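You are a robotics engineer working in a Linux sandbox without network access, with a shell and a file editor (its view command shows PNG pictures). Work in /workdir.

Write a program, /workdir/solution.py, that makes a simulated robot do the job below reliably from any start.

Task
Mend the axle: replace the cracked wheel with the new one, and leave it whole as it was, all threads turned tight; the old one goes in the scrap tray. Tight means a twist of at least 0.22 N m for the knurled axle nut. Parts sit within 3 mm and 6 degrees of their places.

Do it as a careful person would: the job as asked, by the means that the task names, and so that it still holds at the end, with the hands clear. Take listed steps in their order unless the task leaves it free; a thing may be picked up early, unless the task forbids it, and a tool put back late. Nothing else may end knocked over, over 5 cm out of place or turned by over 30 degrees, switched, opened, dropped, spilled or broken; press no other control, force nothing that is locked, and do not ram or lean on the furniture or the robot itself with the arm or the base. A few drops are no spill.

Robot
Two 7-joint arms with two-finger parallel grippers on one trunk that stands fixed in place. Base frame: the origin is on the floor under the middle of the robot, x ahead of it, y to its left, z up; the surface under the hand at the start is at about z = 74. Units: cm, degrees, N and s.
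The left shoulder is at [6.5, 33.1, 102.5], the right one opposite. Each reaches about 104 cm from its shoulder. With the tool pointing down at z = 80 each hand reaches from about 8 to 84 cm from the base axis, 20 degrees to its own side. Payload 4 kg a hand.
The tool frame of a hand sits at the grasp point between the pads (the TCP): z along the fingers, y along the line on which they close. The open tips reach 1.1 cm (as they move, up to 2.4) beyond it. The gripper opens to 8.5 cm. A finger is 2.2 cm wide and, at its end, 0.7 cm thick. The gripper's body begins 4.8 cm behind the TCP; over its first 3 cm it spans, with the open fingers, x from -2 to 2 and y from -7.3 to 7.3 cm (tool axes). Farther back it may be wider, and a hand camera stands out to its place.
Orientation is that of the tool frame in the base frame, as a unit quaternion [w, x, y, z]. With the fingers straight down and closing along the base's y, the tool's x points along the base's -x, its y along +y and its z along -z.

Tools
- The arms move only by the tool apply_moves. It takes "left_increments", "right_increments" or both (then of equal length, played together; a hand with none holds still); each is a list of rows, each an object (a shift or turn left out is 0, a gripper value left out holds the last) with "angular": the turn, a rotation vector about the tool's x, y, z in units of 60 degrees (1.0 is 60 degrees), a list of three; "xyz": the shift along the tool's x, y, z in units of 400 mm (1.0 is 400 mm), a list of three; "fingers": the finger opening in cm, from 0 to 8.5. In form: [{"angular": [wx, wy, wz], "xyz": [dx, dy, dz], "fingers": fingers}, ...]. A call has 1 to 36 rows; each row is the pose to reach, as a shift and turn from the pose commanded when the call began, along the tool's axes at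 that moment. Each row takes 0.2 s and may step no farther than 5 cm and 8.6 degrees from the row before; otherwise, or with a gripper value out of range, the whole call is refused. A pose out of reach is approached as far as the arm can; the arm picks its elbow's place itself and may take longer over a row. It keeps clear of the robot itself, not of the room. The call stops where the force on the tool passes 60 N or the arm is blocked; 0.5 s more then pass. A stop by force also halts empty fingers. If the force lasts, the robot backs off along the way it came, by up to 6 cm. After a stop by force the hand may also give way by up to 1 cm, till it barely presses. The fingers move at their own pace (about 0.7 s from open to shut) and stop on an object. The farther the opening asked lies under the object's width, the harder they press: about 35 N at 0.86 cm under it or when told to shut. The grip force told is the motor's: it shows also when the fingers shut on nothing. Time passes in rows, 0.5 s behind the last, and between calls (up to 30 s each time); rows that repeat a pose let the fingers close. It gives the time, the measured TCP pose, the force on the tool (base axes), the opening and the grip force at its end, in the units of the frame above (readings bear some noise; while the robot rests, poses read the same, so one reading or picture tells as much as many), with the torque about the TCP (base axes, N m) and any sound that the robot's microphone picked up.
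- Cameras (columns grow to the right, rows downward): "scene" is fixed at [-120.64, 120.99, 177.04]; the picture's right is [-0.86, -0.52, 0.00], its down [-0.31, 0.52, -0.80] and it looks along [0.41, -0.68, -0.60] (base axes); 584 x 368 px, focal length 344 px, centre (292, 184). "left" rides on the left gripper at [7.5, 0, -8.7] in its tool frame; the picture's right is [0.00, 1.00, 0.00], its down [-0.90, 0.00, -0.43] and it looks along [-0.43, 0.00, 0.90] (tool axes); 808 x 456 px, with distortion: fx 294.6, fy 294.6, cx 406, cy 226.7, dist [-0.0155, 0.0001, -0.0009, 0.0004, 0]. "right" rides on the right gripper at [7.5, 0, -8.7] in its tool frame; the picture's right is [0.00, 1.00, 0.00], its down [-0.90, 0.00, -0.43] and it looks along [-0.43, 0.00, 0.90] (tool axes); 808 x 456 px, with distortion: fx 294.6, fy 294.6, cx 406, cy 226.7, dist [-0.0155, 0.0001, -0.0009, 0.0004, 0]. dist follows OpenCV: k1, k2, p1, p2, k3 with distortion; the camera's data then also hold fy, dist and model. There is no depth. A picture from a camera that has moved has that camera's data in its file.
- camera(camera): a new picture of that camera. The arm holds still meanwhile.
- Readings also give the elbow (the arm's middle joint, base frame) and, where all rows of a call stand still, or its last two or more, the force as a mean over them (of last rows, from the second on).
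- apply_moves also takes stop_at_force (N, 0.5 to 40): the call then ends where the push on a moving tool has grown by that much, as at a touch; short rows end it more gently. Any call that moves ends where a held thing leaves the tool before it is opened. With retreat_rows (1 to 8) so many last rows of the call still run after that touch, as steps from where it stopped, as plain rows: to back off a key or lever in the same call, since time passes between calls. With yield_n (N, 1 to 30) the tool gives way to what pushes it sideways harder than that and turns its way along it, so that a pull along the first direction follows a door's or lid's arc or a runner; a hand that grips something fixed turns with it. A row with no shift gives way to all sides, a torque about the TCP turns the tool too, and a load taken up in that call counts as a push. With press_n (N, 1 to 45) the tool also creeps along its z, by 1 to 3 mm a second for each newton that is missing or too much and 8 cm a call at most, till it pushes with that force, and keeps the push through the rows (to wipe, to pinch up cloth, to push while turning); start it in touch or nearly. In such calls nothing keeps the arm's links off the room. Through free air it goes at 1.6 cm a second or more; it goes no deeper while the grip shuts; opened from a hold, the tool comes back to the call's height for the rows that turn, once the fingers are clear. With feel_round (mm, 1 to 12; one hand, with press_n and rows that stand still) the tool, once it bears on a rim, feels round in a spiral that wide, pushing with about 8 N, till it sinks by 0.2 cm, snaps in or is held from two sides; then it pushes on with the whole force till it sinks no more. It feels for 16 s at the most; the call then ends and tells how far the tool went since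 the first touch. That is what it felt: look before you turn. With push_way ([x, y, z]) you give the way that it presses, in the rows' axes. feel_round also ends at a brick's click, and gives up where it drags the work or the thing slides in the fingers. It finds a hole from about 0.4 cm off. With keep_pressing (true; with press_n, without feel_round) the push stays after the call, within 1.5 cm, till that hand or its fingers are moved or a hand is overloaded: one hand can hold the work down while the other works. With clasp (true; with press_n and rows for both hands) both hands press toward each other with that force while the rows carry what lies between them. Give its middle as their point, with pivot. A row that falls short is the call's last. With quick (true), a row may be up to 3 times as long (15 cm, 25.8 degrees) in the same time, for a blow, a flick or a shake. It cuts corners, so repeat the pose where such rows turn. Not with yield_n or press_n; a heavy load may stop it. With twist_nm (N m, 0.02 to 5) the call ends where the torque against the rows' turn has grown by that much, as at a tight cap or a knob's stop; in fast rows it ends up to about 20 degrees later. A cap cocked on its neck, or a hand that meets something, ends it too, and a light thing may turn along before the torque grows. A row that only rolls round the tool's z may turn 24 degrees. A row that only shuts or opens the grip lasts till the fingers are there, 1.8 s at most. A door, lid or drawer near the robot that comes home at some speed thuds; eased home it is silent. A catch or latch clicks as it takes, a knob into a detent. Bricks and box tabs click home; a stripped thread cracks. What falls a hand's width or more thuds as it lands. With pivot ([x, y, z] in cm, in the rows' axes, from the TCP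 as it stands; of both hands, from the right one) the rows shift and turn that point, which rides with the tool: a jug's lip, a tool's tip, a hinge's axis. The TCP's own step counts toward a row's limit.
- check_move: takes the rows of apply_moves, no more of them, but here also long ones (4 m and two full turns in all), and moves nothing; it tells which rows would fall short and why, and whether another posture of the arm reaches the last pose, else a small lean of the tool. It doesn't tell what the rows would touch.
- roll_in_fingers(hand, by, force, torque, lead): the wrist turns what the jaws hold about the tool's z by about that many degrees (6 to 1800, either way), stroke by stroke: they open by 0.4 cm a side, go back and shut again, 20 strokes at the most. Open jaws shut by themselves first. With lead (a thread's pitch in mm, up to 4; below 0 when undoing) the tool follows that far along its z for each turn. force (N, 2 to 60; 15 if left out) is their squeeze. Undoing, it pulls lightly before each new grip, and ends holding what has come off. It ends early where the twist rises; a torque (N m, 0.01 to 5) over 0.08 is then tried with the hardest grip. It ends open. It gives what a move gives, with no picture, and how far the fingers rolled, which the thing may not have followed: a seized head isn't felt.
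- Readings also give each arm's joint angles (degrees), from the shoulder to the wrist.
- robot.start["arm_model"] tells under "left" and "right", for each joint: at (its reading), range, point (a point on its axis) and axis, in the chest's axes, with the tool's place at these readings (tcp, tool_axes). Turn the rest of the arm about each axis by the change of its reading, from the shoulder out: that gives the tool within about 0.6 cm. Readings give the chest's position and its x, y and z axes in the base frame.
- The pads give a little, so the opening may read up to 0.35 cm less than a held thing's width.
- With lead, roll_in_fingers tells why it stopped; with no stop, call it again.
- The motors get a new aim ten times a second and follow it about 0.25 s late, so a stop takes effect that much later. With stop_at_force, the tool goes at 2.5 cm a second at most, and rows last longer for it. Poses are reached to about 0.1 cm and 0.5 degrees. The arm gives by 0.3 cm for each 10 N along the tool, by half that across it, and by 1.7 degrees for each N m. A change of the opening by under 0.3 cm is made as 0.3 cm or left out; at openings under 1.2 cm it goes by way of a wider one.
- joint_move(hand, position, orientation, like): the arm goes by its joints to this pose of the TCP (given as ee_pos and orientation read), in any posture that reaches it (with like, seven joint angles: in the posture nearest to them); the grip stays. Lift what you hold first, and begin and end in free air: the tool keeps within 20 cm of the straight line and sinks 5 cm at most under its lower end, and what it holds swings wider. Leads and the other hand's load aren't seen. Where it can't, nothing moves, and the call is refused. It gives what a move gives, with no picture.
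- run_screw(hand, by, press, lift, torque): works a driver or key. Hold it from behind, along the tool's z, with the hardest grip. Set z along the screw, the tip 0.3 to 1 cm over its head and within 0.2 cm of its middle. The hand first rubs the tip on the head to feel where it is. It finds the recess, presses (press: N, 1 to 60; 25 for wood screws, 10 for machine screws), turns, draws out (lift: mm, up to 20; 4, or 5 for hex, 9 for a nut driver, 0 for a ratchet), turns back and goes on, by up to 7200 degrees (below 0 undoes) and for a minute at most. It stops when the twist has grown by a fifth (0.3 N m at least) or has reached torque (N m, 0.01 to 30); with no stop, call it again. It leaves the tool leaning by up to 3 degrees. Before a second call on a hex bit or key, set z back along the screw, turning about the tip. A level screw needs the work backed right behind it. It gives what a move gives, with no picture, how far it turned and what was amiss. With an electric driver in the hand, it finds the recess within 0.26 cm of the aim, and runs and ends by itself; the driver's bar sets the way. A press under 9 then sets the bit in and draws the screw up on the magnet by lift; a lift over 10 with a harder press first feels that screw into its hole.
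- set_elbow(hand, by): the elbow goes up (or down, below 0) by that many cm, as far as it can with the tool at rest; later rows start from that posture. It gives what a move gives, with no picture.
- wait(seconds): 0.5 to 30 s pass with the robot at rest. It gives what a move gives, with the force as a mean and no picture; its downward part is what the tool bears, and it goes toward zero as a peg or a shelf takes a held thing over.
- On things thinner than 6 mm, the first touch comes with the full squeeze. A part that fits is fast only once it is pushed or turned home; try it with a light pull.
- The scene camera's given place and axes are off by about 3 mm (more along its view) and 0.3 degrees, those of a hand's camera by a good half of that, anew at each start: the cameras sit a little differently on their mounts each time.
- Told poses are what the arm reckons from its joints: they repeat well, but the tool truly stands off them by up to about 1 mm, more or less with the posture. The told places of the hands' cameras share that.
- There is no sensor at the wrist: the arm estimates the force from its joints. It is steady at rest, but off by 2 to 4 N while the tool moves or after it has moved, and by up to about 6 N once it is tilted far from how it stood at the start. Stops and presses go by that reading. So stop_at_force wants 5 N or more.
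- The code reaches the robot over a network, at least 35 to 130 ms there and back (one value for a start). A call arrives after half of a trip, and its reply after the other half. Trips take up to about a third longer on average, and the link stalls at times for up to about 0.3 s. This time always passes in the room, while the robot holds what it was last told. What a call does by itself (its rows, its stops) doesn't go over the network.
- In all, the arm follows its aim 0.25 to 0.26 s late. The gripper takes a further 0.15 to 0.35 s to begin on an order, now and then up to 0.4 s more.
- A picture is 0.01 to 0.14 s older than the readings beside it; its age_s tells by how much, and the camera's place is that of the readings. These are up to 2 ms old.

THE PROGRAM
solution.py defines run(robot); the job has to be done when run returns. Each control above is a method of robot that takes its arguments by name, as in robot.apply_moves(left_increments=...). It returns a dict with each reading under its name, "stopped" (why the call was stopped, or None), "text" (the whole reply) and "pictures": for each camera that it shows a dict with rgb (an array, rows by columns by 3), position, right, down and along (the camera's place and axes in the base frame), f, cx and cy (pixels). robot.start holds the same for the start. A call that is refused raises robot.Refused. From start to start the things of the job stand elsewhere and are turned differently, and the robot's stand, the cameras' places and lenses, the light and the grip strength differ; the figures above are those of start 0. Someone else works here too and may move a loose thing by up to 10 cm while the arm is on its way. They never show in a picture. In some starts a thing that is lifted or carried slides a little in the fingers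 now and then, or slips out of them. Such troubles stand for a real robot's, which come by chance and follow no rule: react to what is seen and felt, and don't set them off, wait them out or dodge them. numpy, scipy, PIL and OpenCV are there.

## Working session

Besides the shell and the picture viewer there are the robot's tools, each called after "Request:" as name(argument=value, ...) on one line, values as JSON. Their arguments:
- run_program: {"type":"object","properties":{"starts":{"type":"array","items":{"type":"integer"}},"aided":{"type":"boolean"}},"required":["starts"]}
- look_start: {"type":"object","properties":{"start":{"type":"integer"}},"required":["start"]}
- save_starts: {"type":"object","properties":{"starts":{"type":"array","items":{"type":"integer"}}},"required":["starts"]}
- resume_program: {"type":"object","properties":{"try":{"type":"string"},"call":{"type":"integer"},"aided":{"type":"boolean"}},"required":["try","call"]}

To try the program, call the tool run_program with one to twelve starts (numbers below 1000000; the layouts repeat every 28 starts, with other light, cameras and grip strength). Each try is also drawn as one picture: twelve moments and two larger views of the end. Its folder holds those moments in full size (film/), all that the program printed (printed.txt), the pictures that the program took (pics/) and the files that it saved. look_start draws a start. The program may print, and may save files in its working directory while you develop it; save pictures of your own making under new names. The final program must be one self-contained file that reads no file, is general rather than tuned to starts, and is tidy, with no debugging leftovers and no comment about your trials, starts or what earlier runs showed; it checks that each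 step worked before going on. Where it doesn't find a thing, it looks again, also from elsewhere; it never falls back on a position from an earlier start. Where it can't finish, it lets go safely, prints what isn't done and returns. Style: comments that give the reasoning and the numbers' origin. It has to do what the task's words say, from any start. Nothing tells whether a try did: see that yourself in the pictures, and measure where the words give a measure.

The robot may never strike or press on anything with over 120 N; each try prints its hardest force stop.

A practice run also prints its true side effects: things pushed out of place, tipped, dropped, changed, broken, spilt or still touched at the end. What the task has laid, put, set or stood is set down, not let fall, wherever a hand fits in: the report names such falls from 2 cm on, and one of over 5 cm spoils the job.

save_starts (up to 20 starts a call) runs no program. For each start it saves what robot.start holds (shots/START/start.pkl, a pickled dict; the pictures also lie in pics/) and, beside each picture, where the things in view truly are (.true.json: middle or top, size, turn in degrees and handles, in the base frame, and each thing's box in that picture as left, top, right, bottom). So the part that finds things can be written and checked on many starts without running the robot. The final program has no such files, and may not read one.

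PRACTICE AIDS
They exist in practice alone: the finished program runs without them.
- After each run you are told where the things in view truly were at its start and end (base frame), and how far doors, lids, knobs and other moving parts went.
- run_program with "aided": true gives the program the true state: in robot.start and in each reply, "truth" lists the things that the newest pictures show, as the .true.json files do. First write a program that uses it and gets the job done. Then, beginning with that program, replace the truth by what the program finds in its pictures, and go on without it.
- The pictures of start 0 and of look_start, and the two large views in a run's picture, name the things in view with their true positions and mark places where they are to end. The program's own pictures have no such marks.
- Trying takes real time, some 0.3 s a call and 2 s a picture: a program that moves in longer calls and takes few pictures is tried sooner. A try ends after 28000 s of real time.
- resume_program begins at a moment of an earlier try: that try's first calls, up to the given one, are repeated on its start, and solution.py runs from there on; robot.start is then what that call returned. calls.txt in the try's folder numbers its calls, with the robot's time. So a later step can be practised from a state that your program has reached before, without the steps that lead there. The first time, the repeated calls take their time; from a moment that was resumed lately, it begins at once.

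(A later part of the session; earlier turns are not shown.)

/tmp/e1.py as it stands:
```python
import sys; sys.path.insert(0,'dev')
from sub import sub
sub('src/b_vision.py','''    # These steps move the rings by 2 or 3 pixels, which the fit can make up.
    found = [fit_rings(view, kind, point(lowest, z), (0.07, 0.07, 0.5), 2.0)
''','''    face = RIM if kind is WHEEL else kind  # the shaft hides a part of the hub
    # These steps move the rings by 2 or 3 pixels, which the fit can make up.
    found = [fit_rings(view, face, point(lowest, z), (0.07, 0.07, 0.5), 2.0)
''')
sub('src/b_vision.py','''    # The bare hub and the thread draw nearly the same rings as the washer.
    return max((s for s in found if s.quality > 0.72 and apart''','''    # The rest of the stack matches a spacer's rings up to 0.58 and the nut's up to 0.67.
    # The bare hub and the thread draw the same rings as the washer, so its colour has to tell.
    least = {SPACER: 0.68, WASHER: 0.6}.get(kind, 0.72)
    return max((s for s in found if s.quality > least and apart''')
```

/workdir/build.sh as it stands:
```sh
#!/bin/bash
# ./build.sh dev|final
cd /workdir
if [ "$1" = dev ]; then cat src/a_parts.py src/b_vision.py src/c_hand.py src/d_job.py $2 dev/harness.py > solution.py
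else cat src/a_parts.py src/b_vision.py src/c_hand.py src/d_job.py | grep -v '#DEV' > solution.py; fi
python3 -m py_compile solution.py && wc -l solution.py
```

Request:
run_program(starts=[100,108,121,122,124,125,126,128,129,130,131,132], aided=true)

```text
start 100: the program ran to its end; ended at 56 s after 21 calls; force stops 0; side effects: none; picture: runs/038_start100/film.png
truly, at the start (base frame, cm): wheel middle [60.0, 17.0, 77.8], turned -90.0 degrees; wheel middle [57.0, 32.4, 76.2], turned 177.0 degrees; wheel middle [60.0, 17.0, 91.0], turned -90.0 degrees; brass axle washer middle [60.0, 17.0, 93.4], turned -90.0 degrees; knurled axle nut middle [60.0, 17.0, 94.5], turned -90.0 degrees; cracked wheel middle [60.0, 17.0, 84.4], turned -90.0 degrees; scrap tray top [84.3, -11.2, 74.4], turned -51.0 degrees
truly, at the end (base frame, cm): wheel middle [60.0, 17.0, 77.8], turned -90.0 degrees; wheel middle [57.0, 32.4, 76.2], turned 177.0 degrees; wheel middle [60.0, 17.0, 91.0], turned -90.0 degrees; brass axle washer middle [60.0, 17.0, 93.4], turned -90.0 degrees; knurled axle nut middle [60.0, 17.0, 94.5], turned -90.0 degrees; cracked wheel middle [60.0, 17.0, 84.4], turned -90.0 degrees; scrap tray top [84.3, -11.2, 74.4], turned -51.0 degrees; axle leaflet middle [88.6, 35.9, 87.3], turned -97.0 degrees; scrap tray middle [84.3, -11.2, 75.4], turned -51.0 degrees
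axle [60.04 17.05] spare [57.1 32.5 78.4] tray [ 84.2 -11.1] t None
calls 21 real 34

start 108: the program ran to its end; ended at 57 s after 21 calls; force stops 0; side effects: none; picture: runs/038_start108/film.png
truly, at the start (base frame, cm): wheel middle [70.0, 27.0, 77.8], turned -90.0 degrees; wheel middle [60.3, 45.2, 76.2], turned 117.0 degrees; wheel middle [70.0, 27.0, 91.0], turned -90.0 degrees; brass axle washer middle [70.0, 27.0, 93.4], turned -90.0 degrees; knurled axle nut middle [70.0, 27.0, 94.5], turned -90.0 degrees; cracked wheel middle [70.0, 27.0, 84.4], turned -90.0 degrees; scrap tray top [91.1, -0.9, 74.4], turned -99.0 degrees
truly, at the end (base frame, cm): wheel middle [70.0, 27.0, 77.8], turned -90.0 degrees; wheel middle [60.3, 45.2, 76.2], turned 117.0 degrees; wheel middle [70.0, 27.0, 91.0], turned -90.0 degrees; brass axle washer middle [70.0, 27.0, 93.4], turned -90.0 degrees; knurled axle nut middle [70.0, 27.0, 94.5], turned -90.0 degrees; cracked wheel middle [70.0, 27.0, 84.4], turned -90.0 degrees; scrap tray top [91.1, -0.9, 74.4], turned -99.0 degrees; axle leaflet middle [91.9, 42.9, 87.3], turned -101.0 degrees; scrap tray middle [91.1, -0.9, 75.4], turned -99.0 degrees
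axle [69.96 27.05] spare [60.1 45.1 78.4] tray [89.6 -1.5] t None
calls 21 real 34

start 121: the program ran to its end; ended at 58 s after 22 calls; force stops 0; side effects: none; picture: runs/038_start121/film.png
truly, at the start (base frame, cm): wheel middle [60.0, -13.0, 77.8], turned -90.0 degrees; wheel middle [63.6, 9.4, 76.2], turned 158.0 degrees; wheel middle [60.0, -13.0, 91.0], turned -90.0 degrees; brass axle washer middle [60.0, -13.0, 93.4], turned -90.0 degrees; knurled axle nut middle [60.0, -13.0, 94.5], turned -90.0 degrees; cracked wheel middle [60.0, -13.0, 84.4], turned -90.0 degrees; scrap tray top [67.2, -38.8, 74.4], turned -120.0 degrees
truly, at the end (base frame, cm): wheel middle [60.0, -13.0, 77.8], turned -90.0 degrees; wheel middle [63.6, 9.4, 76.2], turned 158.0 degrees; wheel middle [60.0, -13.0, 91.0], turned -90.0 degrees; brass axle washer middle [60.0, -13.0, 93.4], turned -90.0 degrees; knurled axle nut middle [60.0, -13.0, 94.5], turned -90.0 degrees; cracked wheel middle [60.0, -13.0, 84.4], turned -90.0 degrees; scrap tray top [67.2, -38.8, 74.4], turned -120.0 degrees; scrap tray middle [67.2, -38.8, 75.4], turned -120.0 degrees; blue clutch puck middle [55.5, 35.5, 75.9], turned -180.0 degrees; axle leaflet middle [90.7, 3.5, 87.3], turned -93.0 degrees
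axle [ 60.04 -12.97] spare [64.   9.6 78.4] tray [ 67.4 -38.7] t None
calls 22 real 32

start 122: the program ran to its end; ended at 59 s after 22 calls; force stops 0; side effects: none; picture: runs/038_start122/film.png
truly, at the start (base frame, cm): wheel middle [60.0, -3.0, 77.8], turned -90.0 degrees; wheel middle [60.2, 16.1, 76.2], turned -12.0 degrees; wheel middle [60.0, -3.0, 91.0], turned -90.0 degrees; knurled axle nut middle [60.0, -3.0, 94.5], turned -90.0 degrees; cracked wheel middle [60.0, -3.0, 84.4], turned -90.0 degrees; scrap tray top [82.9, -20.7, 74.4], turned -117.0 degrees
truly, at the end (base frame, cm): wheel middle [60.0, -3.0, 77.8], turned -90.0 degrees; wheel middle [60.2, 16.1, 76.2], turned -12.0 degrees; wheel middle [60.0, -3.0, 91.0], turned -90.0 degrees; brass axle washer middle [60.0, -3.0, 93.4], turned -90.0 degrees; knurled axle nut middle [60.0, -3.0, 94.5], turned -90.0 degrees; cracked wheel middle [60.0, -3.0, 84.4], turned -90.0 degrees; scrap tray top [82.9, -20.7, 74.4], turned -117.0 degrees; blue clutch puck middle [55.5, 50.3, 75.9], turned -180.0 degrees; blue clutch puck middle [55.5, 45.5, 75.9], turned -180.0 degrees; scrap tray middle [82.9, -20.7, 75.4], turned -117.0 degrees; axle leaflet middle [90.1, 20.9, 87.3], turned -93.0 degrees
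axle [59.98 -2.95] spare [60.4 15.9 78.4] tray [ 82.7 -20.7] t None
calls 22 real 31

start 124: the program ran to its end; ended at 58 s after 22 calls; force stops 0; side effects: none; picture: runs/038_start124/film.png
truly, at the start (base frame, cm): wheel middle [65.0, 2.0, 77.8], turned -90.0 degrees; wheel middle [60.3, 26.5, 76.2], turned 89.0 degrees; wheel middle [65.0, 2.0, 91.0], turned -90.0 degrees; brass axle washer middle [65.0, 2.0, 93.4], turned -90.0 degrees; knurled axle nut middle [65.0, 2.0, 94.5], turned -90.0 degrees; cracked wheel middle [65.0, 2.0, 84.4], turned -90.0 degrees; scrap tray top [75.7, -19.6, 74.4], turned -85.0 degrees
truly, at the end (base frame, cm): wheel middle [65.0, 2.0, 77.8], turned -90.0 degrees; wheel middle [60.3, 26.5, 76.2], turned 89.0 degrees; wheel middle [65.0, 2.0, 91.0], turned -90.0 degrees; brass axle washer middle [65.0, 2.0, 93.4], turned -90.0 degrees; knurled axle nut middle [65.0, 2.0, 94.5], turned -90.0 degrees; cracked wheel middle [65.0, 2.0, 84.4], turned -90.0 degrees; scrap tray top [75.7, -19.6, 74.4], turned -85.0 degrees; scrap tray middle [75.7, -19.6, 75.4], turned -85.0 degrees; axle leaflet middle [94.2, 19.7, 87.3], turned -90.0 degrees
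axle [65.01  2.05] spare [60.5 26.4 78.3] tray [ 75.8 -19.2] t None
calls 22 real 33

start 125: the program ran to its end; ended at 55 s after 21 calls; force stops 0; side effects: none; picture: runs/038_start125/film.png
truly, at the start (base frame, cm): wheel middle [65.0, 12.0, 77.8], turned -90.0 degrees; wheel middle [62.5, 31.3, 76.2], turned -85.0 degrees; wheel middle [65.0, 12.0, 91.0], turned -90.0 degrees; brass axle washer middle [65.0, 12.0, 93.4], turned -90.0 degrees; knurled axle nut middle [65.0, 12.0, 94.5], turned -90.0 degrees; cracked wheel middle [65.0, 12.0, 84.4], turned -90.0 degrees; scrap tray top [79.0, -13.2, 74.4], turned -91.0 degrees
truly, at the end (base frame, cm): wheel middle [65.0, 12.0, 77.8], turned -90.0 degrees; wheel middle [62.5, 31.3, 76.2], turned -85.0 degrees; wheel middle [65.0, 12.0, 91.0], turned -90.0 degrees; brass axle washer middle [65.0, 12.0, 93.4], turned -90.0 degrees; knurled axle nut middle [65.0, 12.0, 94.5], turned -90.0 degrees; cracked wheel middle [65.0, 12.0, 84.4], turned -90.0 degrees; scrap tray top [79.0, -13.2, 74.4], turned -91.0 degrees; scrap tray middle [79.0, -13.2, 75.4], turned -91.0 degrees; axle leaflet middle [92.2, 34.9, 87.3], turned -81.0 degrees
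axle [64.96 12.  ] spare [62.5 31.1 78.4] tray [ 78.8 -12.9] t None
calls 21 real 30

start 126: the program ran to its end; ended at 56 s after 22 calls; force stops 0; side effects: none; picture: runs/038_start126/film.png
truly, at the start (base frame, cm): wheel middle [60.0, 7.0, 77.8], turned -90.0 degrees; wheel middle [62.6, 27.2, 76.2], turned 73.0 degrees; wheel middle [60.0, 7.0, 91.0], turned -90.0 degrees; brass axle washer middle [60.0, 7.0, 93.4], turned -90.0 degrees; knurled axle nut middle [60.0, 7.0, 94.5], turned -90.0 degrees; cracked wheel middle [60.0, 7.0, 84.4], turned -90.0 degrees; scrap tray top [84.3, -16.9, 74.4], turned -124.0 degrees
truly, at the end (base frame, cm): wheel middle [60.0, 7.0, 77.8], turned -90.0 degrees; wheel middle [62.6, 27.2, 76.2], turned 73.0 degrees; wheel middle [60.0, 7.0, 91.0], turned -90.0 degrees; brass axle washer middle [60.0, 7.0, 93.4], turned -90.0 degrees; knurled axle nut middle [60.0, 7.0, 94.5], turned -90.0 degrees; cracked wheel middle [60.0, 7.0, 84.4], turned -90.0 degrees; scrap tray top [84.3, -16.9, 74.4], turned -124.0 degrees; axle leaflet middle [90.4, 24.2, 87.3], turned -89.0 degrees; scrap tray middle [84.3, -16.9, 75.4], turned -124.0 degrees
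axle [59.98  7.04] spare [62.6 27.1 78.3] tray [ 83.9 -16.8] t None
calls 22 real 31

start 128: the program ran to its end; ended at 56 s after 21 calls; force stops 0; side effects: none; picture: runs/038_start128/film.png
truly, at the start (base frame, cm): wheel middle [60.0, 17.0, 77.8], turned -90.0 degrees; wheel middle [57.0, 32.4, 76.2], turned 177.0 degrees; wheel middle [60.0, 17.0, 91.0], turned -90.0 degrees; brass axle washer middle [60.0, 17.0, 93.4], turned -90.0 degrees; knurled axle nut middle [60.0, 17.0, 94.5], turned -90.0 degrees; cracked wheel middle [60.0, 17.0, 84.4], turned -90.0 degrees; scrap tray top [84.3, -11.2, 74.4], turned -51.0 degrees
truly, at the end (base frame, cm): wheel middle [60.0, 17.0, 77.8], turned -90.0 degrees; wheel middle [57.0, 32.4, 76.2], turned 177.0 degrees; wheel middle [60.0, 17.0, 91.0], turned -90.0 degrees; brass axle washer middle [60.0, 17.0, 93.4], turned -90.0 degrees; knurled axle nut middle [60.0, 17.0, 94.5], turned -90.0 degrees; cracked wheel middle [60.0, 17.0, 84.4], turned -90.0 degrees; scrap tray top [84.3, -11.2, 74.4], turned -51.0 degrees; axle leaflet middle [88.6, 35.9, 87.3], turned -97.0 degrees; scrap tray middle [84.3, -11.2, 75.4], turned -51.0 degrees
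axle [60.04 16.96] spare [57.1 32.1 78.4] tray [ 84.5 -11.4] t None
calls 21 real 31

start 129: the program ran to its end; ended at 57 s after 21 calls; force stops 0; side effects: none; picture: runs/038_start129/film.png
truly, at the start (base frame, cm): wheel middle [65.0, 2.0, 77.8], turned -90.0 degrees; wheel middle [74.2, 22.3, 76.2], turned 62.0 degrees; wheel middle [65.0, 2.0, 91.0], turned -90.0 degrees; knurled axle nut middle [65.0, 2.0, 94.5], turned -90.0 degrees; cracked wheel middle [65.0, 2.0, 84.4], turned -90.0 degrees; scrap tray top [77.2, -24.0, 74.4], turned -81.0 degrees
truly, at the end (base frame, cm): wheel middle [65.0, 2.0, 77.8], turned -90.0 degrees; wheel middle [74.2, 22.3, 76.2], turned 62.0 degrees; wheel middle [65.0, 2.0, 91.0], turned -90.0 degrees; brass axle washer middle [65.0, 2.0, 93.4], turned -90.0 degrees; knurled axle nut middle [65.0, 2.0, 94.5], turned -90.0 degrees; cracked wheel middle [65.0, 2.0, 84.4], turned -90.0 degrees; scrap tray top [77.2, -24.0, 74.4], turned -81.0 degrees; scrap tray middle [77.2, -24.0, 75.4], turned -81.0 degrees; axle leaflet middle [96.4, 19.0, 87.3], turned -90.0 degrees
axle [64.96  1.96] spare [74.1 22.4 78.4] tray [ 77.  -23.7] t None
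calls 21 real 31

start 130: the program ran to its end; ended at 60 s after 22 calls; force stops 0; side effects: none; picture: runs/038_start130/film.png
truly, at the start (base frame, cm): wheel middle [65.0, -8.0, 77.8], turned -90.0 degrees; wheel middle [55.9, 9.8, 76.2], turned 33.0 degrees; wheel middle [65.0, -8.0, 91.0], turned -90.0 degrees; brass axle washer middle [65.0, -8.0, 93.4], turned -90.0 degrees; knurled axle nut middle [65.0, -8.0, 94.5], turned -90.0 degrees; cracked wheel middle [65.0, -8.0, 84.4], turned -90.0 degrees; scrap tray top [66.8, -28.7, 74.4], turned -104.0 degrees
truly, at the end (base frame, cm): wheel middle [65.0, -8.0, 77.8], turned -90.0 degrees; wheel middle [55.9, 9.8, 76.2], turned 33.0 degrees; wheel middle [65.0, -8.0, 91.0], turned -90.0 degrees; brass axle washer middle [65.0, -8.0, 93.4], turned -90.0 degrees; knurled axle nut middle [65.0, -8.0, 94.5], turned -90.0 degrees; cracked wheel middle [65.0, -8.0, 84.4], turned -90.0 degrees; scrap tray top [66.8, -28.7, 74.4], turned -104.0 degrees; scrap tray middle [66.8, -28.7, 75.4], turned -104.0 degrees; axle leaflet middle [89.5, 8.0, 87.3], turned -73.0 degrees; blue clutch puck middle [60.5, 45.3, 75.9], turned -180.0 degrees; blue clutch puck middle [60.5, 40.5, 75.9], turned -180.0 degrees
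axle [64.98 -8.  ] spare [55.6 10.  78.4] tray [ 66.5 -28.8] t None
calls 22 real 35

start 131: the program ran to its end; ended at 55 s after 21 calls; force stops 0; side effects: none; picture: runs/038_start131/film.png
truly, at the start (base frame, cm): wheel middle [60.0, 7.0, 77.8], turned -90.0 degrees; wheel middle [72.9, 26.4, 76.2], turned 87.0 degrees; wheel middle [60.0, 7.0, 91.0], turned -90.0 degrees; brass axle washer middle [60.0, 7.0, 93.4], turned -90.0 degrees; knurled axle nut middle [60.0, 7.0, 94.5], turned -90.0 degrees; cracked wheel middle [60.0, 7.0, 84.4], turned -90.0 degrees; scrap tray top [67.5, -20.6, 74.4], turned -94.0 degrees
truly, at the end (base frame, cm): wheel middle [60.0, 7.0, 77.8], turned -90.0 degrees; axle spacer middle [60.0, 7.0, 81.1], turned -90.0 degrees; wheel middle [72.9, 26.4, 76.2], turned 87.0 degrees; wheel middle [60.0, 7.0, 91.0], turned -90.0 degrees; brass axle washer middle [60.0, 7.0, 93.4], turned -90.0 degrees; knurled axle nut middle [60.0, 7.0, 94.5], turned -90.0 degrees; cracked wheel middle [60.0, 7.0, 84.4], turned -90.0 degrees; scrap tray top [67.5, -20.6, 74.4], turned -94.0 degrees; scrap tray middle [67.5, -20.6, 75.4], turned -94.0 degrees; axle leaflet middle [91.0, 28.5, 87.3], turned -90.0 degrees
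axle [60.05  7.03] spare [73.  26.4 78.4] tray [ 67.1 -20.1] t None
calls 21 real 32

start 132: the program ran to its end; ended at 59 s after 22 calls; force stops 0; side effects: none; picture: runs/038_start132/film.png
truly, at the start (base frame, cm): wheel middle [60.0, -3.0, 77.8], turned -90.0 degrees; wheel middle [65.4, 33.2, 76.2], turned -119.0 degrees; wheel middle [60.0, -3.0, 91.0], turned -90.0 degrees; brass axle washer middle [60.0, -3.0, 93.4], turned -90.0 degrees; knurled axle nut middle [60.0, -3.0, 94.5], turned -90.0 degrees; cracked wheel middle [60.0, -3.0, 84.4], turned -90.0 degrees; scrap tray top [83.4, -27.1, 74.4], turned -95.0 degrees
truly, at the end (base frame, cm): wheel middle [60.0, -3.0, 77.8], turned -90.0 degrees; wheel middle [65.4, 33.2, 76.2], turned -119.0 degrees; wheel middle [60.0, -3.0, 91.0], turned -90.0 degrees; brass axle washer middle [60.0, -3.0, 93.4], turned -90.0 degrees; knurled axle nut middle [60.0, -3.0, 94.5], turned -90.0 degrees; cracked wheel middle [60.0, -3.0, 84.4], turned -90.0 degrees; scrap tray top [83.4, -27.1, 74.4], turned -95.0 degrees; blue clutch puck middle [55.5, 50.3, 75.9], turned -180.0 degrees; red clutch puck middle [55.5, 55.1, 75.9], turned -180.0 degrees; blue clutch puck middle [55.5, 45.5, 75.9], turned -180.0 degrees; blue clutch puck middle [55.5, 59.9, 75.9], turned -180.0 degrees; red clutch puck middle [55.5, 64.7, 75.9], turned -180.0 degrees; red clutch puck middle [55.5, 69.5, 75.9], turned -180.0 degrees; axle leaflet middle [91.2, 16.4, 87.3], turned -90.0 degrees; knurled clutch nut middle [66.0, 58.0, 74.8], turned -90.0 degrees; scrap tray middle [83.4, -27.1, 75.4], turned -95.0 degrees
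axle [60.08 -3.03] spare [65.2 33.  78.4] tray [ 83.3 -27. ] t None
calls 22 real 32
```

```bash
cd /workdir && sed -i "s#'src/b_vision.py'#'b_vision.py'#" /tmp/e1.py && python3 /tmp/e1.py && ./build.sh dev && grep -n "def run" solution.py
```

```text
1546 solution.py
1489:def run(robot):
1540:def run(robot):
```

Request:
run_program(starts=[100,108,121,122,124,125,126,128,129,130,131,132], aided=true)

```text
start 100: the program ran to its end; ended at 664 s after 274 calls; force stops 0; side effects: none; picture: runs/039_start100/film.png
truly, at the start (base frame, cm): wheel middle [60.0, 17.0, 77.8], turned -90.0 degrees; wheel middle [57.0, 32.4, 76.2], turned 177.0 degrees; wheel middle [60.0, 17.0, 91.0], turned -90.0 degrees; brass axle washer middle [60.0, 17.0, 93.4], turned -90.0 degrees; knurled axle nut middle [60.0, 17.0, 94.5], turned -90.0 degrees; cracked wheel middle [60.0, 17.0, 84.4], turned -90.0 degrees; scrap tray top [84.3, -11.2, 74.4], turned -51.0 degrees
truly, at the end (base frame, cm): wheel middle [60.0, 17.0, 77.8], turned -90.0 degrees; wheel middle [60.0, 17.0, 84.4], turned 160.0 degrees; wheel middle [60.0, 17.0, 90.9], turned -91.0 degrees; brass axle washer middle [60.0, 16.9, 93.4], turned -113.0 degrees; knurled axle nut middle [60.0, 17.0, 94.4], turned -154.0 degrees; blue clutch puck middle [55.5, 65.5, 75.9], turned -180.0 degrees; blue clutch puck middle [55.5, 70.3, 75.9], turned -180.0 degrees; red clutch puck middle [55.5, 75.1, 75.9], turned -180.0 degrees; blue clutch puck middle [55.5, 79.9, 75.9], turned -180.0 degrees
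washer: it slipped out of the fingers
washer: it slipped out of the fingers
nut: twist 0.34 N m
The axle is mended.
calls 274 real 350

start 108: the program ran to its end; ended at 819 s after 342 calls; force stops 0; side effects: none; picture: runs/039_start108/film.png
truly, at the start (base frame, cm): wheel middle [70.0, 27.0, 77.8], turned -90.0 degrees; wheel middle [60.3, 45.2, 76.2], turned 117.0 degrees; wheel middle [70.0, 27.0, 91.0], turned -90.0 degrees; brass axle washer middle [70.0, 27.0, 93.4], turned -90.0 degrees; knurled axle nut middle [70.0, 27.0, 94.5], turned -90.0 degrees; cracked wheel middle [70.0, 27.0, 84.4], turned -90.0 degrees; scrap tray top [91.1, -0.9, 74.4], turned -99.0 degrees
truly, at the end (base frame, cm): wheel middle [70.0, 27.0, 77.8], turned -90.0 degrees; wheel middle [70.0, 26.9, 84.4], turned 98.0 degrees; wheel middle [70.0, 27.0, 90.9], turned -90.0 degrees; brass axle washer middle [70.1, 27.0, 93.4], turned -81.0 degrees; knurled axle nut middle [70.0, 27.0, 94.4], turned -160.0 degrees; cracked wheel middle [91.2, -0.6, 76.6], turned -96.0 degrees; scrap tray top [91.1, -0.9, 74.4], turned -99.0 degrees
upper spacer: it slipped out of the fingers
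middle wheel: it slipped out of the fingers
washer: the fingers missed it
washer: it slipped out of the fingers
nut: twist 0.40 N m
The axle is mended.
calls 342 real 449

start 121: the program ran to its end; ended at 600 s after 250 calls; force stops 0; side effects: none; picture: runs/039_start121/film.png
truly, at the start (base frame, cm): wheel middle [60.0, -13.0, 77.8], turned -90.0 degrees; wheel middle [63.6, 9.4, 76.2], turned 158.0 degrees; wheel middle [60.0, -13.0, 91.0], turned -90.0 degrees; brass axle washer middle [60.0, -13.0, 93.4], turned -90.0 degrees; knurled axle nut middle [60.0, -13.0, 94.5], turned -90.0 degrees; cracked wheel middle [60.0, -13.0, 84.4], turned -90.0 degrees; scrap tray top [67.2, -38.8, 74.4], turned -120.0 degrees
truly, at the end (base frame, cm): wheel middle [60.0, -13.0, 77.8], turned -90.0 degrees; wheel middle [60.0, -12.9, 84.4], turned 139.0 degrees; axle spacer middle [60.0, -13.0, 87.7], turned -91.0 degrees; wheel middle [60.0, -13.0, 90.9], turned -92.0 degrees; cracked wheel middle [67.4, -38.9, 76.6], turned -115.0 degrees; scrap tray top [67.2, -38.8, 74.4], turned -120.0 degrees; scrap tray middle [67.2, -38.8, 75.4], turned -120.0 degrees
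nut: twist 0.50 N m
The axle is mended.
calls 250 real 318

start 122: the program ran to its end; ended at 601 s after 250 calls; force stops 0; side effects: none; picture: runs/039_start122/film.png
truly, at the start (base frame, cm): wheel middle [60.0, -3.0, 77.8], turned -90.0 degrees; wheel middle [60.2, 16.1, 76.2], turned -12.0 degrees; wheel middle [60.0, -3.0, 91.0], turned -90.0 degrees; knurled axle nut middle [60.0, -3.0, 94.5], turned -90.0 degrees; cracked wheel middle [60.0, -3.0, 84.4], turned -90.0 degrees; scrap tray top [82.9, -20.7, 74.4], turned -117.0 degrees
truly, at the end (base frame, cm): wheel middle [60.0, -3.0, 77.8], turned -90.0 degrees; wheel middle [60.0, -3.0, 84.4], turned -30.0 degrees; wheel middle [60.0, -2.9, 90.9], turned -92.0 degrees; cracked wheel middle [83.1, -20.3, 76.6], turned -110.0 degrees; scrap tray top [82.9, -20.7, 74.4], turned -117.0 degrees; blue clutch puck middle [55.5, 50.3, 75.9], turned -180.0 degrees; blue clutch puck middle [55.5, 45.5, 75.9], turned -180.0 degrees
nut: twist 0.40 N m
The axle is mended.
calls 250 real 326

start 124: the program ran to its end; ended at 628 s after 255 calls; force stops 0; side effects: none; picture: runs/039_start124/film.png
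truly, at the start (base frame, cm): wheel middle [65.0, 2.0, 77.8], turned -90.0 degrees; wheel middle [60.3, 26.5, 76.2], turned 89.0 degrees; wheel middle [65.0, 2.0, 91.0], turned -90.0 degrees; brass axle washer middle [65.0, 2.0, 93.4], turned -90.0 degrees; knurled axle nut middle [65.0, 2.0, 94.5], turned -90.0 degrees; cracked wheel middle [65.0, 2.0, 84.4], turned -90.0 degrees; scrap tray top [75.7, -19.6, 74.4], turned -85.0 degrees
truly, at the end (base frame, cm): wheel middle [65.0, 2.0, 77.8], turned -90.0 degrees; wheel middle [65.0, 2.0, 84.4], turned 67.0 degrees; wheel middle [65.0, 2.1, 90.9], turned -92.0 degrees; brass axle washer middle [65.0, 2.0, 93.4], turned -91.0 degrees; knurled axle nut middle [65.0, 2.0, 94.4], turned -163.0 degrees; cracked wheel middle [75.9, -19.6, 76.6], turned -110.0 degrees; scrap tray top [75.7, -19.6, 74.4], turned -85.0 degrees; blue clutch puck middle [60.5, 50.5, 75.9], turned -180.0 degrees; blue clutch puck middle [60.5, 55.3, 75.9], turned -180.0 degrees; red clutch puck middle [60.5, 60.1, 75.9], turned -180.0 degrees; blue clutch puck middle [60.5, 64.9, 75.9], turned -180.0 degrees; red clutch puck middle [60.5, 69.7, 75.9], turned -180.0 degrees; red clutch puck middle [60.5, 74.5, 75.9], turned -180.0 degrees; knurled clutch nut middle [71.0, 63.0, 74.8], turned -90.0 degrees
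nut: twist 0.45 N m
The axle is mended.
calls 255 real 338

start 125: the program ran to its end; ended at 598 s after 245 calls; force stops 0; side effects: none; picture: runs/039_start125/film.png
truly, at the start (base frame, cm): wheel middle [65.0, 12.0, 77.8], turned -90.0 degrees; wheel middle [62.5, 31.3, 76.2], turned -85.0 degrees; wheel middle [65.0, 12.0, 91.0], turned -90.0 degrees; brass axle washer middle [65.0, 12.0, 93.4], turned -90.0 degrees; knurled axle nut middle [65.0, 12.0, 94.5], turned -90.0 degrees; cracked wheel middle [65.0, 12.0, 84.4], turned -90.0 degrees; scrap tray top [79.0, -13.2, 74.4], turned -91.0 degrees
truly, at the end (base frame, cm): wheel middle [65.0, 12.0, 77.8], turned -90.0 degrees; wheel middle [65.0, 12.0, 84.4], turned -103.0 degrees; wheel middle [65.0, 12.0, 90.9], turned -91.0 degrees; brass axle washer middle [65.0, 11.9, 93.4], turned -92.0 degrees; knurled axle nut middle [65.0, 12.0, 94.4], turned -160.0 degrees; cracked wheel middle [78.9, -13.3, 76.6], turned -112.0 degrees; scrap tray top [79.0, -13.2, 74.4], turned -91.0 degrees; blue clutch puck middle [60.5, 60.5, 75.9], turned -180.0 degrees; blue clutch puck middle [60.5, 65.3, 75.9], turned -180.0 degrees; red clutch puck middle [60.5, 70.1, 75.9], turned -180.0 degrees; blue clutch puck middle [60.5, 74.9, 75.9], turned -180.0 degrees
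nut: twist 0.46 N m
The axle is mended.
calls 245 real 320

start 126: the program ran to its end; ended at 599 s after 256 calls; force stops 0; side effects: none; picture: runs/039_start126/film.png
truly, at the start (base frame, cm): wheel middle [60.0, 7.0, 77.8], turned -90.0 degrees; wheel middle [62.6, 27.2, 76.2], turned 73.0 degrees; wheel middle [60.0, 7.0, 91.0], turned -90.0 degrees; brass axle washer middle [60.0, 7.0, 93.4], turned -90.0 degrees; knurled axle nut middle [60.0, 7.0, 94.5], turned -90.0 degrees; cracked wheel middle [60.0, 7.0, 84.4], turned -90.0 degrees; scrap tray top [84.3, -16.9, 74.4], turned -124.0 degrees
truly, at the end (base frame, cm): wheel middle [60.0, 7.0, 77.8], turned -90.0 degrees; wheel middle [60.0, 7.0, 84.4], turned 52.0 degrees; wheel middle [60.0, 7.0, 90.9], turned -91.0 degrees; brass axle washer middle [60.0, 6.9, 93.4], turned -91.0 degrees; knurled axle nut middle [60.0, 7.0, 94.4], turned -161.0 degrees; cracked wheel middle [84.5, -16.8, 76.6], turned -115.0 degrees; scrap tray top [84.3, -16.9, 74.4], turned -124.0 degrees; blue clutch puck middle [55.5, 55.5, 75.9], turned -180.0 degrees; blue clutch puck middle [55.5, 60.3, 75.9], turned -180.0 degrees; red clutch puck middle [55.5, 65.1, 75.9], turned -180.0 degrees; blue clutch puck middle [55.5, 69.9, 75.9], turned -180.0 degrees; red clutch puck middle [55.5, 74.7, 75.9], turned -180.0 degrees; knurled clutch nut middle [66.0, 68.0, 74.8], turned -90.0 degrees; red clutch puck middle [55.5, 79.5, 75.9], turned -180.0 degrees
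nut: twist 0.32 N m
The axle is mended.
calls 256 real 326

start 128: the program ran to its end; ended at 598 s after 251 calls; force stops 0; side effects: none; picture: runs/039_start128/film.png
truly, at the start (base frame, cm): wheel middle [60.0, 17.0, 77.8], turned -90.0 degrees; wheel middle [57.0, 32.4, 76.2], turned 177.0 degrees; wheel middle [60.0, 17.0, 91.0], turned -90.0 degrees; brass axle washer middle [60.0, 17.0, 93.4], turned -90.0 degrees; knurled axle nut middle [60.0, 17.0, 94.5], turned -90.0 degrees; cracked wheel middle [60.0, 17.0, 84.4], turned -90.0 degrees; scrap tray top [84.3, -11.2, 74.4], turned -51.0 degrees
truly, at the end (base frame, cm): wheel middle [60.0, 17.0, 77.8], turned -90.0 degrees; wheel middle [60.0, 17.0, 84.4], turned 160.0 degrees; wheel middle [60.0, 16.9, 90.9], turned -92.0 degrees; brass axle washer middle [60.1, 17.0, 93.4], turned -93.0 degrees; knurled axle nut middle [60.0, 17.0, 94.4], turned -167.0 degrees; cracked wheel middle [84.6, -11.3, 76.6], turned -115.0 degrees; blue clutch puck middle [55.5, 65.5, 75.9], turned -180.0 degrees; blue clutch puck middle [55.5, 70.3, 75.9], turned -180.0 degrees; red clutch puck middle [55.5, 75.1, 75.9], turned -180.0 degrees; blue clutch puck middle [55.5, 79.9, 75.9], turned -180.0 degrees
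nut: twist 0.43 N m
The axle is mended.
calls 251 real 316

start 129: the program ran to its end; ended at 622 s after 254 calls; force stops 0; side effects: none; picture: runs/039_start129/film.png
truly, at the start (base frame, cm): wheel middle [65.0, 2.0, 77.8], turned -90.0 degrees; wheel middle [74.2, 22.3, 76.2], turned 62.0 degrees; wheel middle [65.0, 2.0, 91.0], turned -90.0 degrees; knurled axle nut middle [65.0, 2.0, 94.5], turned -90.0 degrees; cracked wheel middle [65.0, 2.0, 84.4], turned -90.0 degrees; scrap tray top [77.2, -24.0, 74.4], turned -81.0 degrees
truly, at the end (base frame, cm): wheel middle [65.0, 2.0, 77.8], turned -90.0 degrees; wheel middle [65.0, 2.0, 84.4], turned 42.0 degrees; wheel middle [65.0, 2.0, 90.9], turned -91.0 degrees; brass axle washer middle [65.0, 2.0, 93.4], turned -91.0 degrees; knurled axle nut middle [65.0, 2.0, 94.4], turned -162.0 degrees; cracked wheel middle [77.4, -24.2, 76.6], turned -113.0 degrees; blue clutch puck middle [60.5, 50.5, 75.9], turned -180.0 degrees; blue clutch puck middle [60.5, 55.3, 75.9], turned -180.0 degrees; red clutch puck middle [60.5, 60.1, 75.9], turned -180.0 degrees; blue clutch puck middle [60.5, 64.9, 75.9], turned -180.0 degrees; red clutch puck middle [60.5, 69.7, 75.9], turned -180.0 degrees; red clutch puck middle [60.5, 74.5, 75.9], turned -180.0 degrees; knurled clutch nut middle [71.0, 63.0, 74.8], turned -90.0 degrees
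nut: twist 0.42 N m
The axle is mended.
calls 254 real 328

start 130: the program ran to its end; ended at 628 s after 248 calls; force stops 0; side effects: none; picture: runs/039_start130/film.png
truly, at the start (base frame, cm): wheel middle [65.0, -8.0, 77.8], turned -90.0 degrees; wheel middle [55.9, 9.8, 76.2], turned 33.0 degrees; wheel middle [65.0, -8.0, 91.0], turned -90.0 degrees; brass axle washer middle [65.0, -8.0, 93.4], turned -90.0 degrees; knurled axle nut middle [65.0, -8.0, 94.5], turned -90.0 degrees; cracked wheel middle [65.0, -8.0, 84.4], turned -90.0 degrees; scrap tray top [66.8, -28.7, 74.4], turned -104.0 degrees
truly, at the end (base frame, cm): wheel middle [65.0, -8.0, 77.8], turned -90.0 degrees; wheel middle [65.0, -8.0, 84.4], turned 22.0 degrees; wheel middle [65.0, -8.0, 90.9], turned -91.0 degrees; cracked wheel middle [66.9, -28.8, 76.6], turned -109.0 degrees; scrap tray top [66.8, -28.7, 74.4], turned -104.0 degrees; blue clutch puck middle [60.5, 45.3, 75.9], turned -180.0 degrees; blue clutch puck middle [60.5, 40.5, 75.9], turned -180.0 degrees
nut: twist 0.23 N m
The axle is mended.
calls 248 real 326

start 131: the program ran to its end; ended at 697 s after 288 calls; force stops 0; side effects: none; picture: runs/039_start131/film.png
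truly, at the start (base frame, cm): wheel middle [60.0, 7.0, 77.8], turned -90.0 degrees; wheel middle [72.9, 26.4, 76.2], turned 87.0 degrees; wheel middle [60.0, 7.0, 91.0], turned -90.0 degrees; brass axle washer middle [60.0, 7.0, 93.4], turned -90.0 degrees; knurled axle nut middle [60.0, 7.0, 94.5], turned -90.0 degrees; cracked wheel middle [60.0, 7.0, 84.4], turned -90.0 degrees; scrap tray top [67.5, -20.6, 74.4], turned -94.0 degrees
truly, at the end (base frame, cm): wheel middle [60.0, 7.0, 77.8], turned -90.0 degrees; axle spacer middle [60.0, 7.0, 81.1], turned -90.0 degrees; wheel middle [60.0, 7.0, 84.4], turned 66.0 degrees; wheel middle [60.0, 7.0, 90.9], turned -91.0 degrees; brass axle washer middle [60.0, 6.9, 93.4], turned -91.0 degrees; knurled axle nut middle [60.0, 7.0, 94.4], turned -162.0 degrees; cracked wheel middle [67.7, -20.6, 76.6], turned -115.0 degrees; scrap tray top [67.5, -20.6, 74.4], turned -94.0 degrees; blue clutch puck middle [55.5, 55.5, 75.9], turned -180.0 degrees; blue clutch puck middle [55.5, 60.3, 75.9], turned -180.0 degrees; red clutch puck middle [55.5, 65.1, 75.9], turned -180.0 degrees; blue clutch puck middle [55.5, 69.9, 75.9], turned -180.0 degrees; red clutch puck middle [55.5, 74.7, 75.9], turned -180.0 degrees; knurled clutch nut middle [66.0, 68.0, 74.8], turned -90.0 degrees; red clutch puck middle [55.5, 79.5, 75.9], turned -180.0 degrees
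upper spacer: it slipped out of the fingers
nut: twist 0.36 N m
The axle is mended.
calls 288 real 385

start 132: the program ran to its end; ended at 629 s after 261 calls; force stops 0; side effects: none; picture: runs/039_start132/film.png
truly, at the start (base frame, cm): wheel middle [60.0, -3.0, 77.8], turned -90.0 degrees; wheel middle [65.4, 33.2, 76.2], turned -119.0 degrees; wheel middle [60.0, -3.0, 91.0], turned -90.0 degrees; brass axle washer middle [60.0, -3.0, 93.4], turned -90.0 degrees; knurled axle nut middle [60.0, -3.0, 94.5], turned -90.0 degrees; cracked wheel middle [60.0, -3.0, 84.4], turned -90.0 degrees; scrap tray top [83.4, -27.1, 74.4], turned -95.0 degrees
truly, at the end (base frame, cm): wheel middle [60.0, -3.0, 77.8], turned -90.0 degrees; wheel middle [60.0, -2.9, 84.4], turned -157.0 degrees; wheel middle [60.0, -3.0, 90.9], turned -91.0 degrees; cracked wheel middle [83.6, -27.2, 76.6], turned -115.0 degrees; scrap tray top [83.4, -27.1, 74.4], turned -95.0 degrees; blue clutch puck middle [55.5, 50.3, 75.9], turned -180.0 degrees; red clutch puck middle [55.5, 55.1, 75.9], turned -180.0 degrees; blue clutch puck middle [55.5, 45.5, 75.9], turned -180.0 degrees; blue clutch puck middle [55.5, 59.9, 75.9], turned -180.0 degrees; red clutch puck middle [55.5, 64.7, 75.9], turned -180.0 degrees; red clutch puck middle [55.5, 69.5, 75.9], turned -180.0 degrees; knurled clutch nut middle [66.0, 58.0, 74.8], turned -90.0 degrees; stepped steel collar middle [66.0, 69.0, 74.9], turned -90.0 degrees
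nut: twist 0.38 N m
The axle is mended.
calls 261 real 343
```

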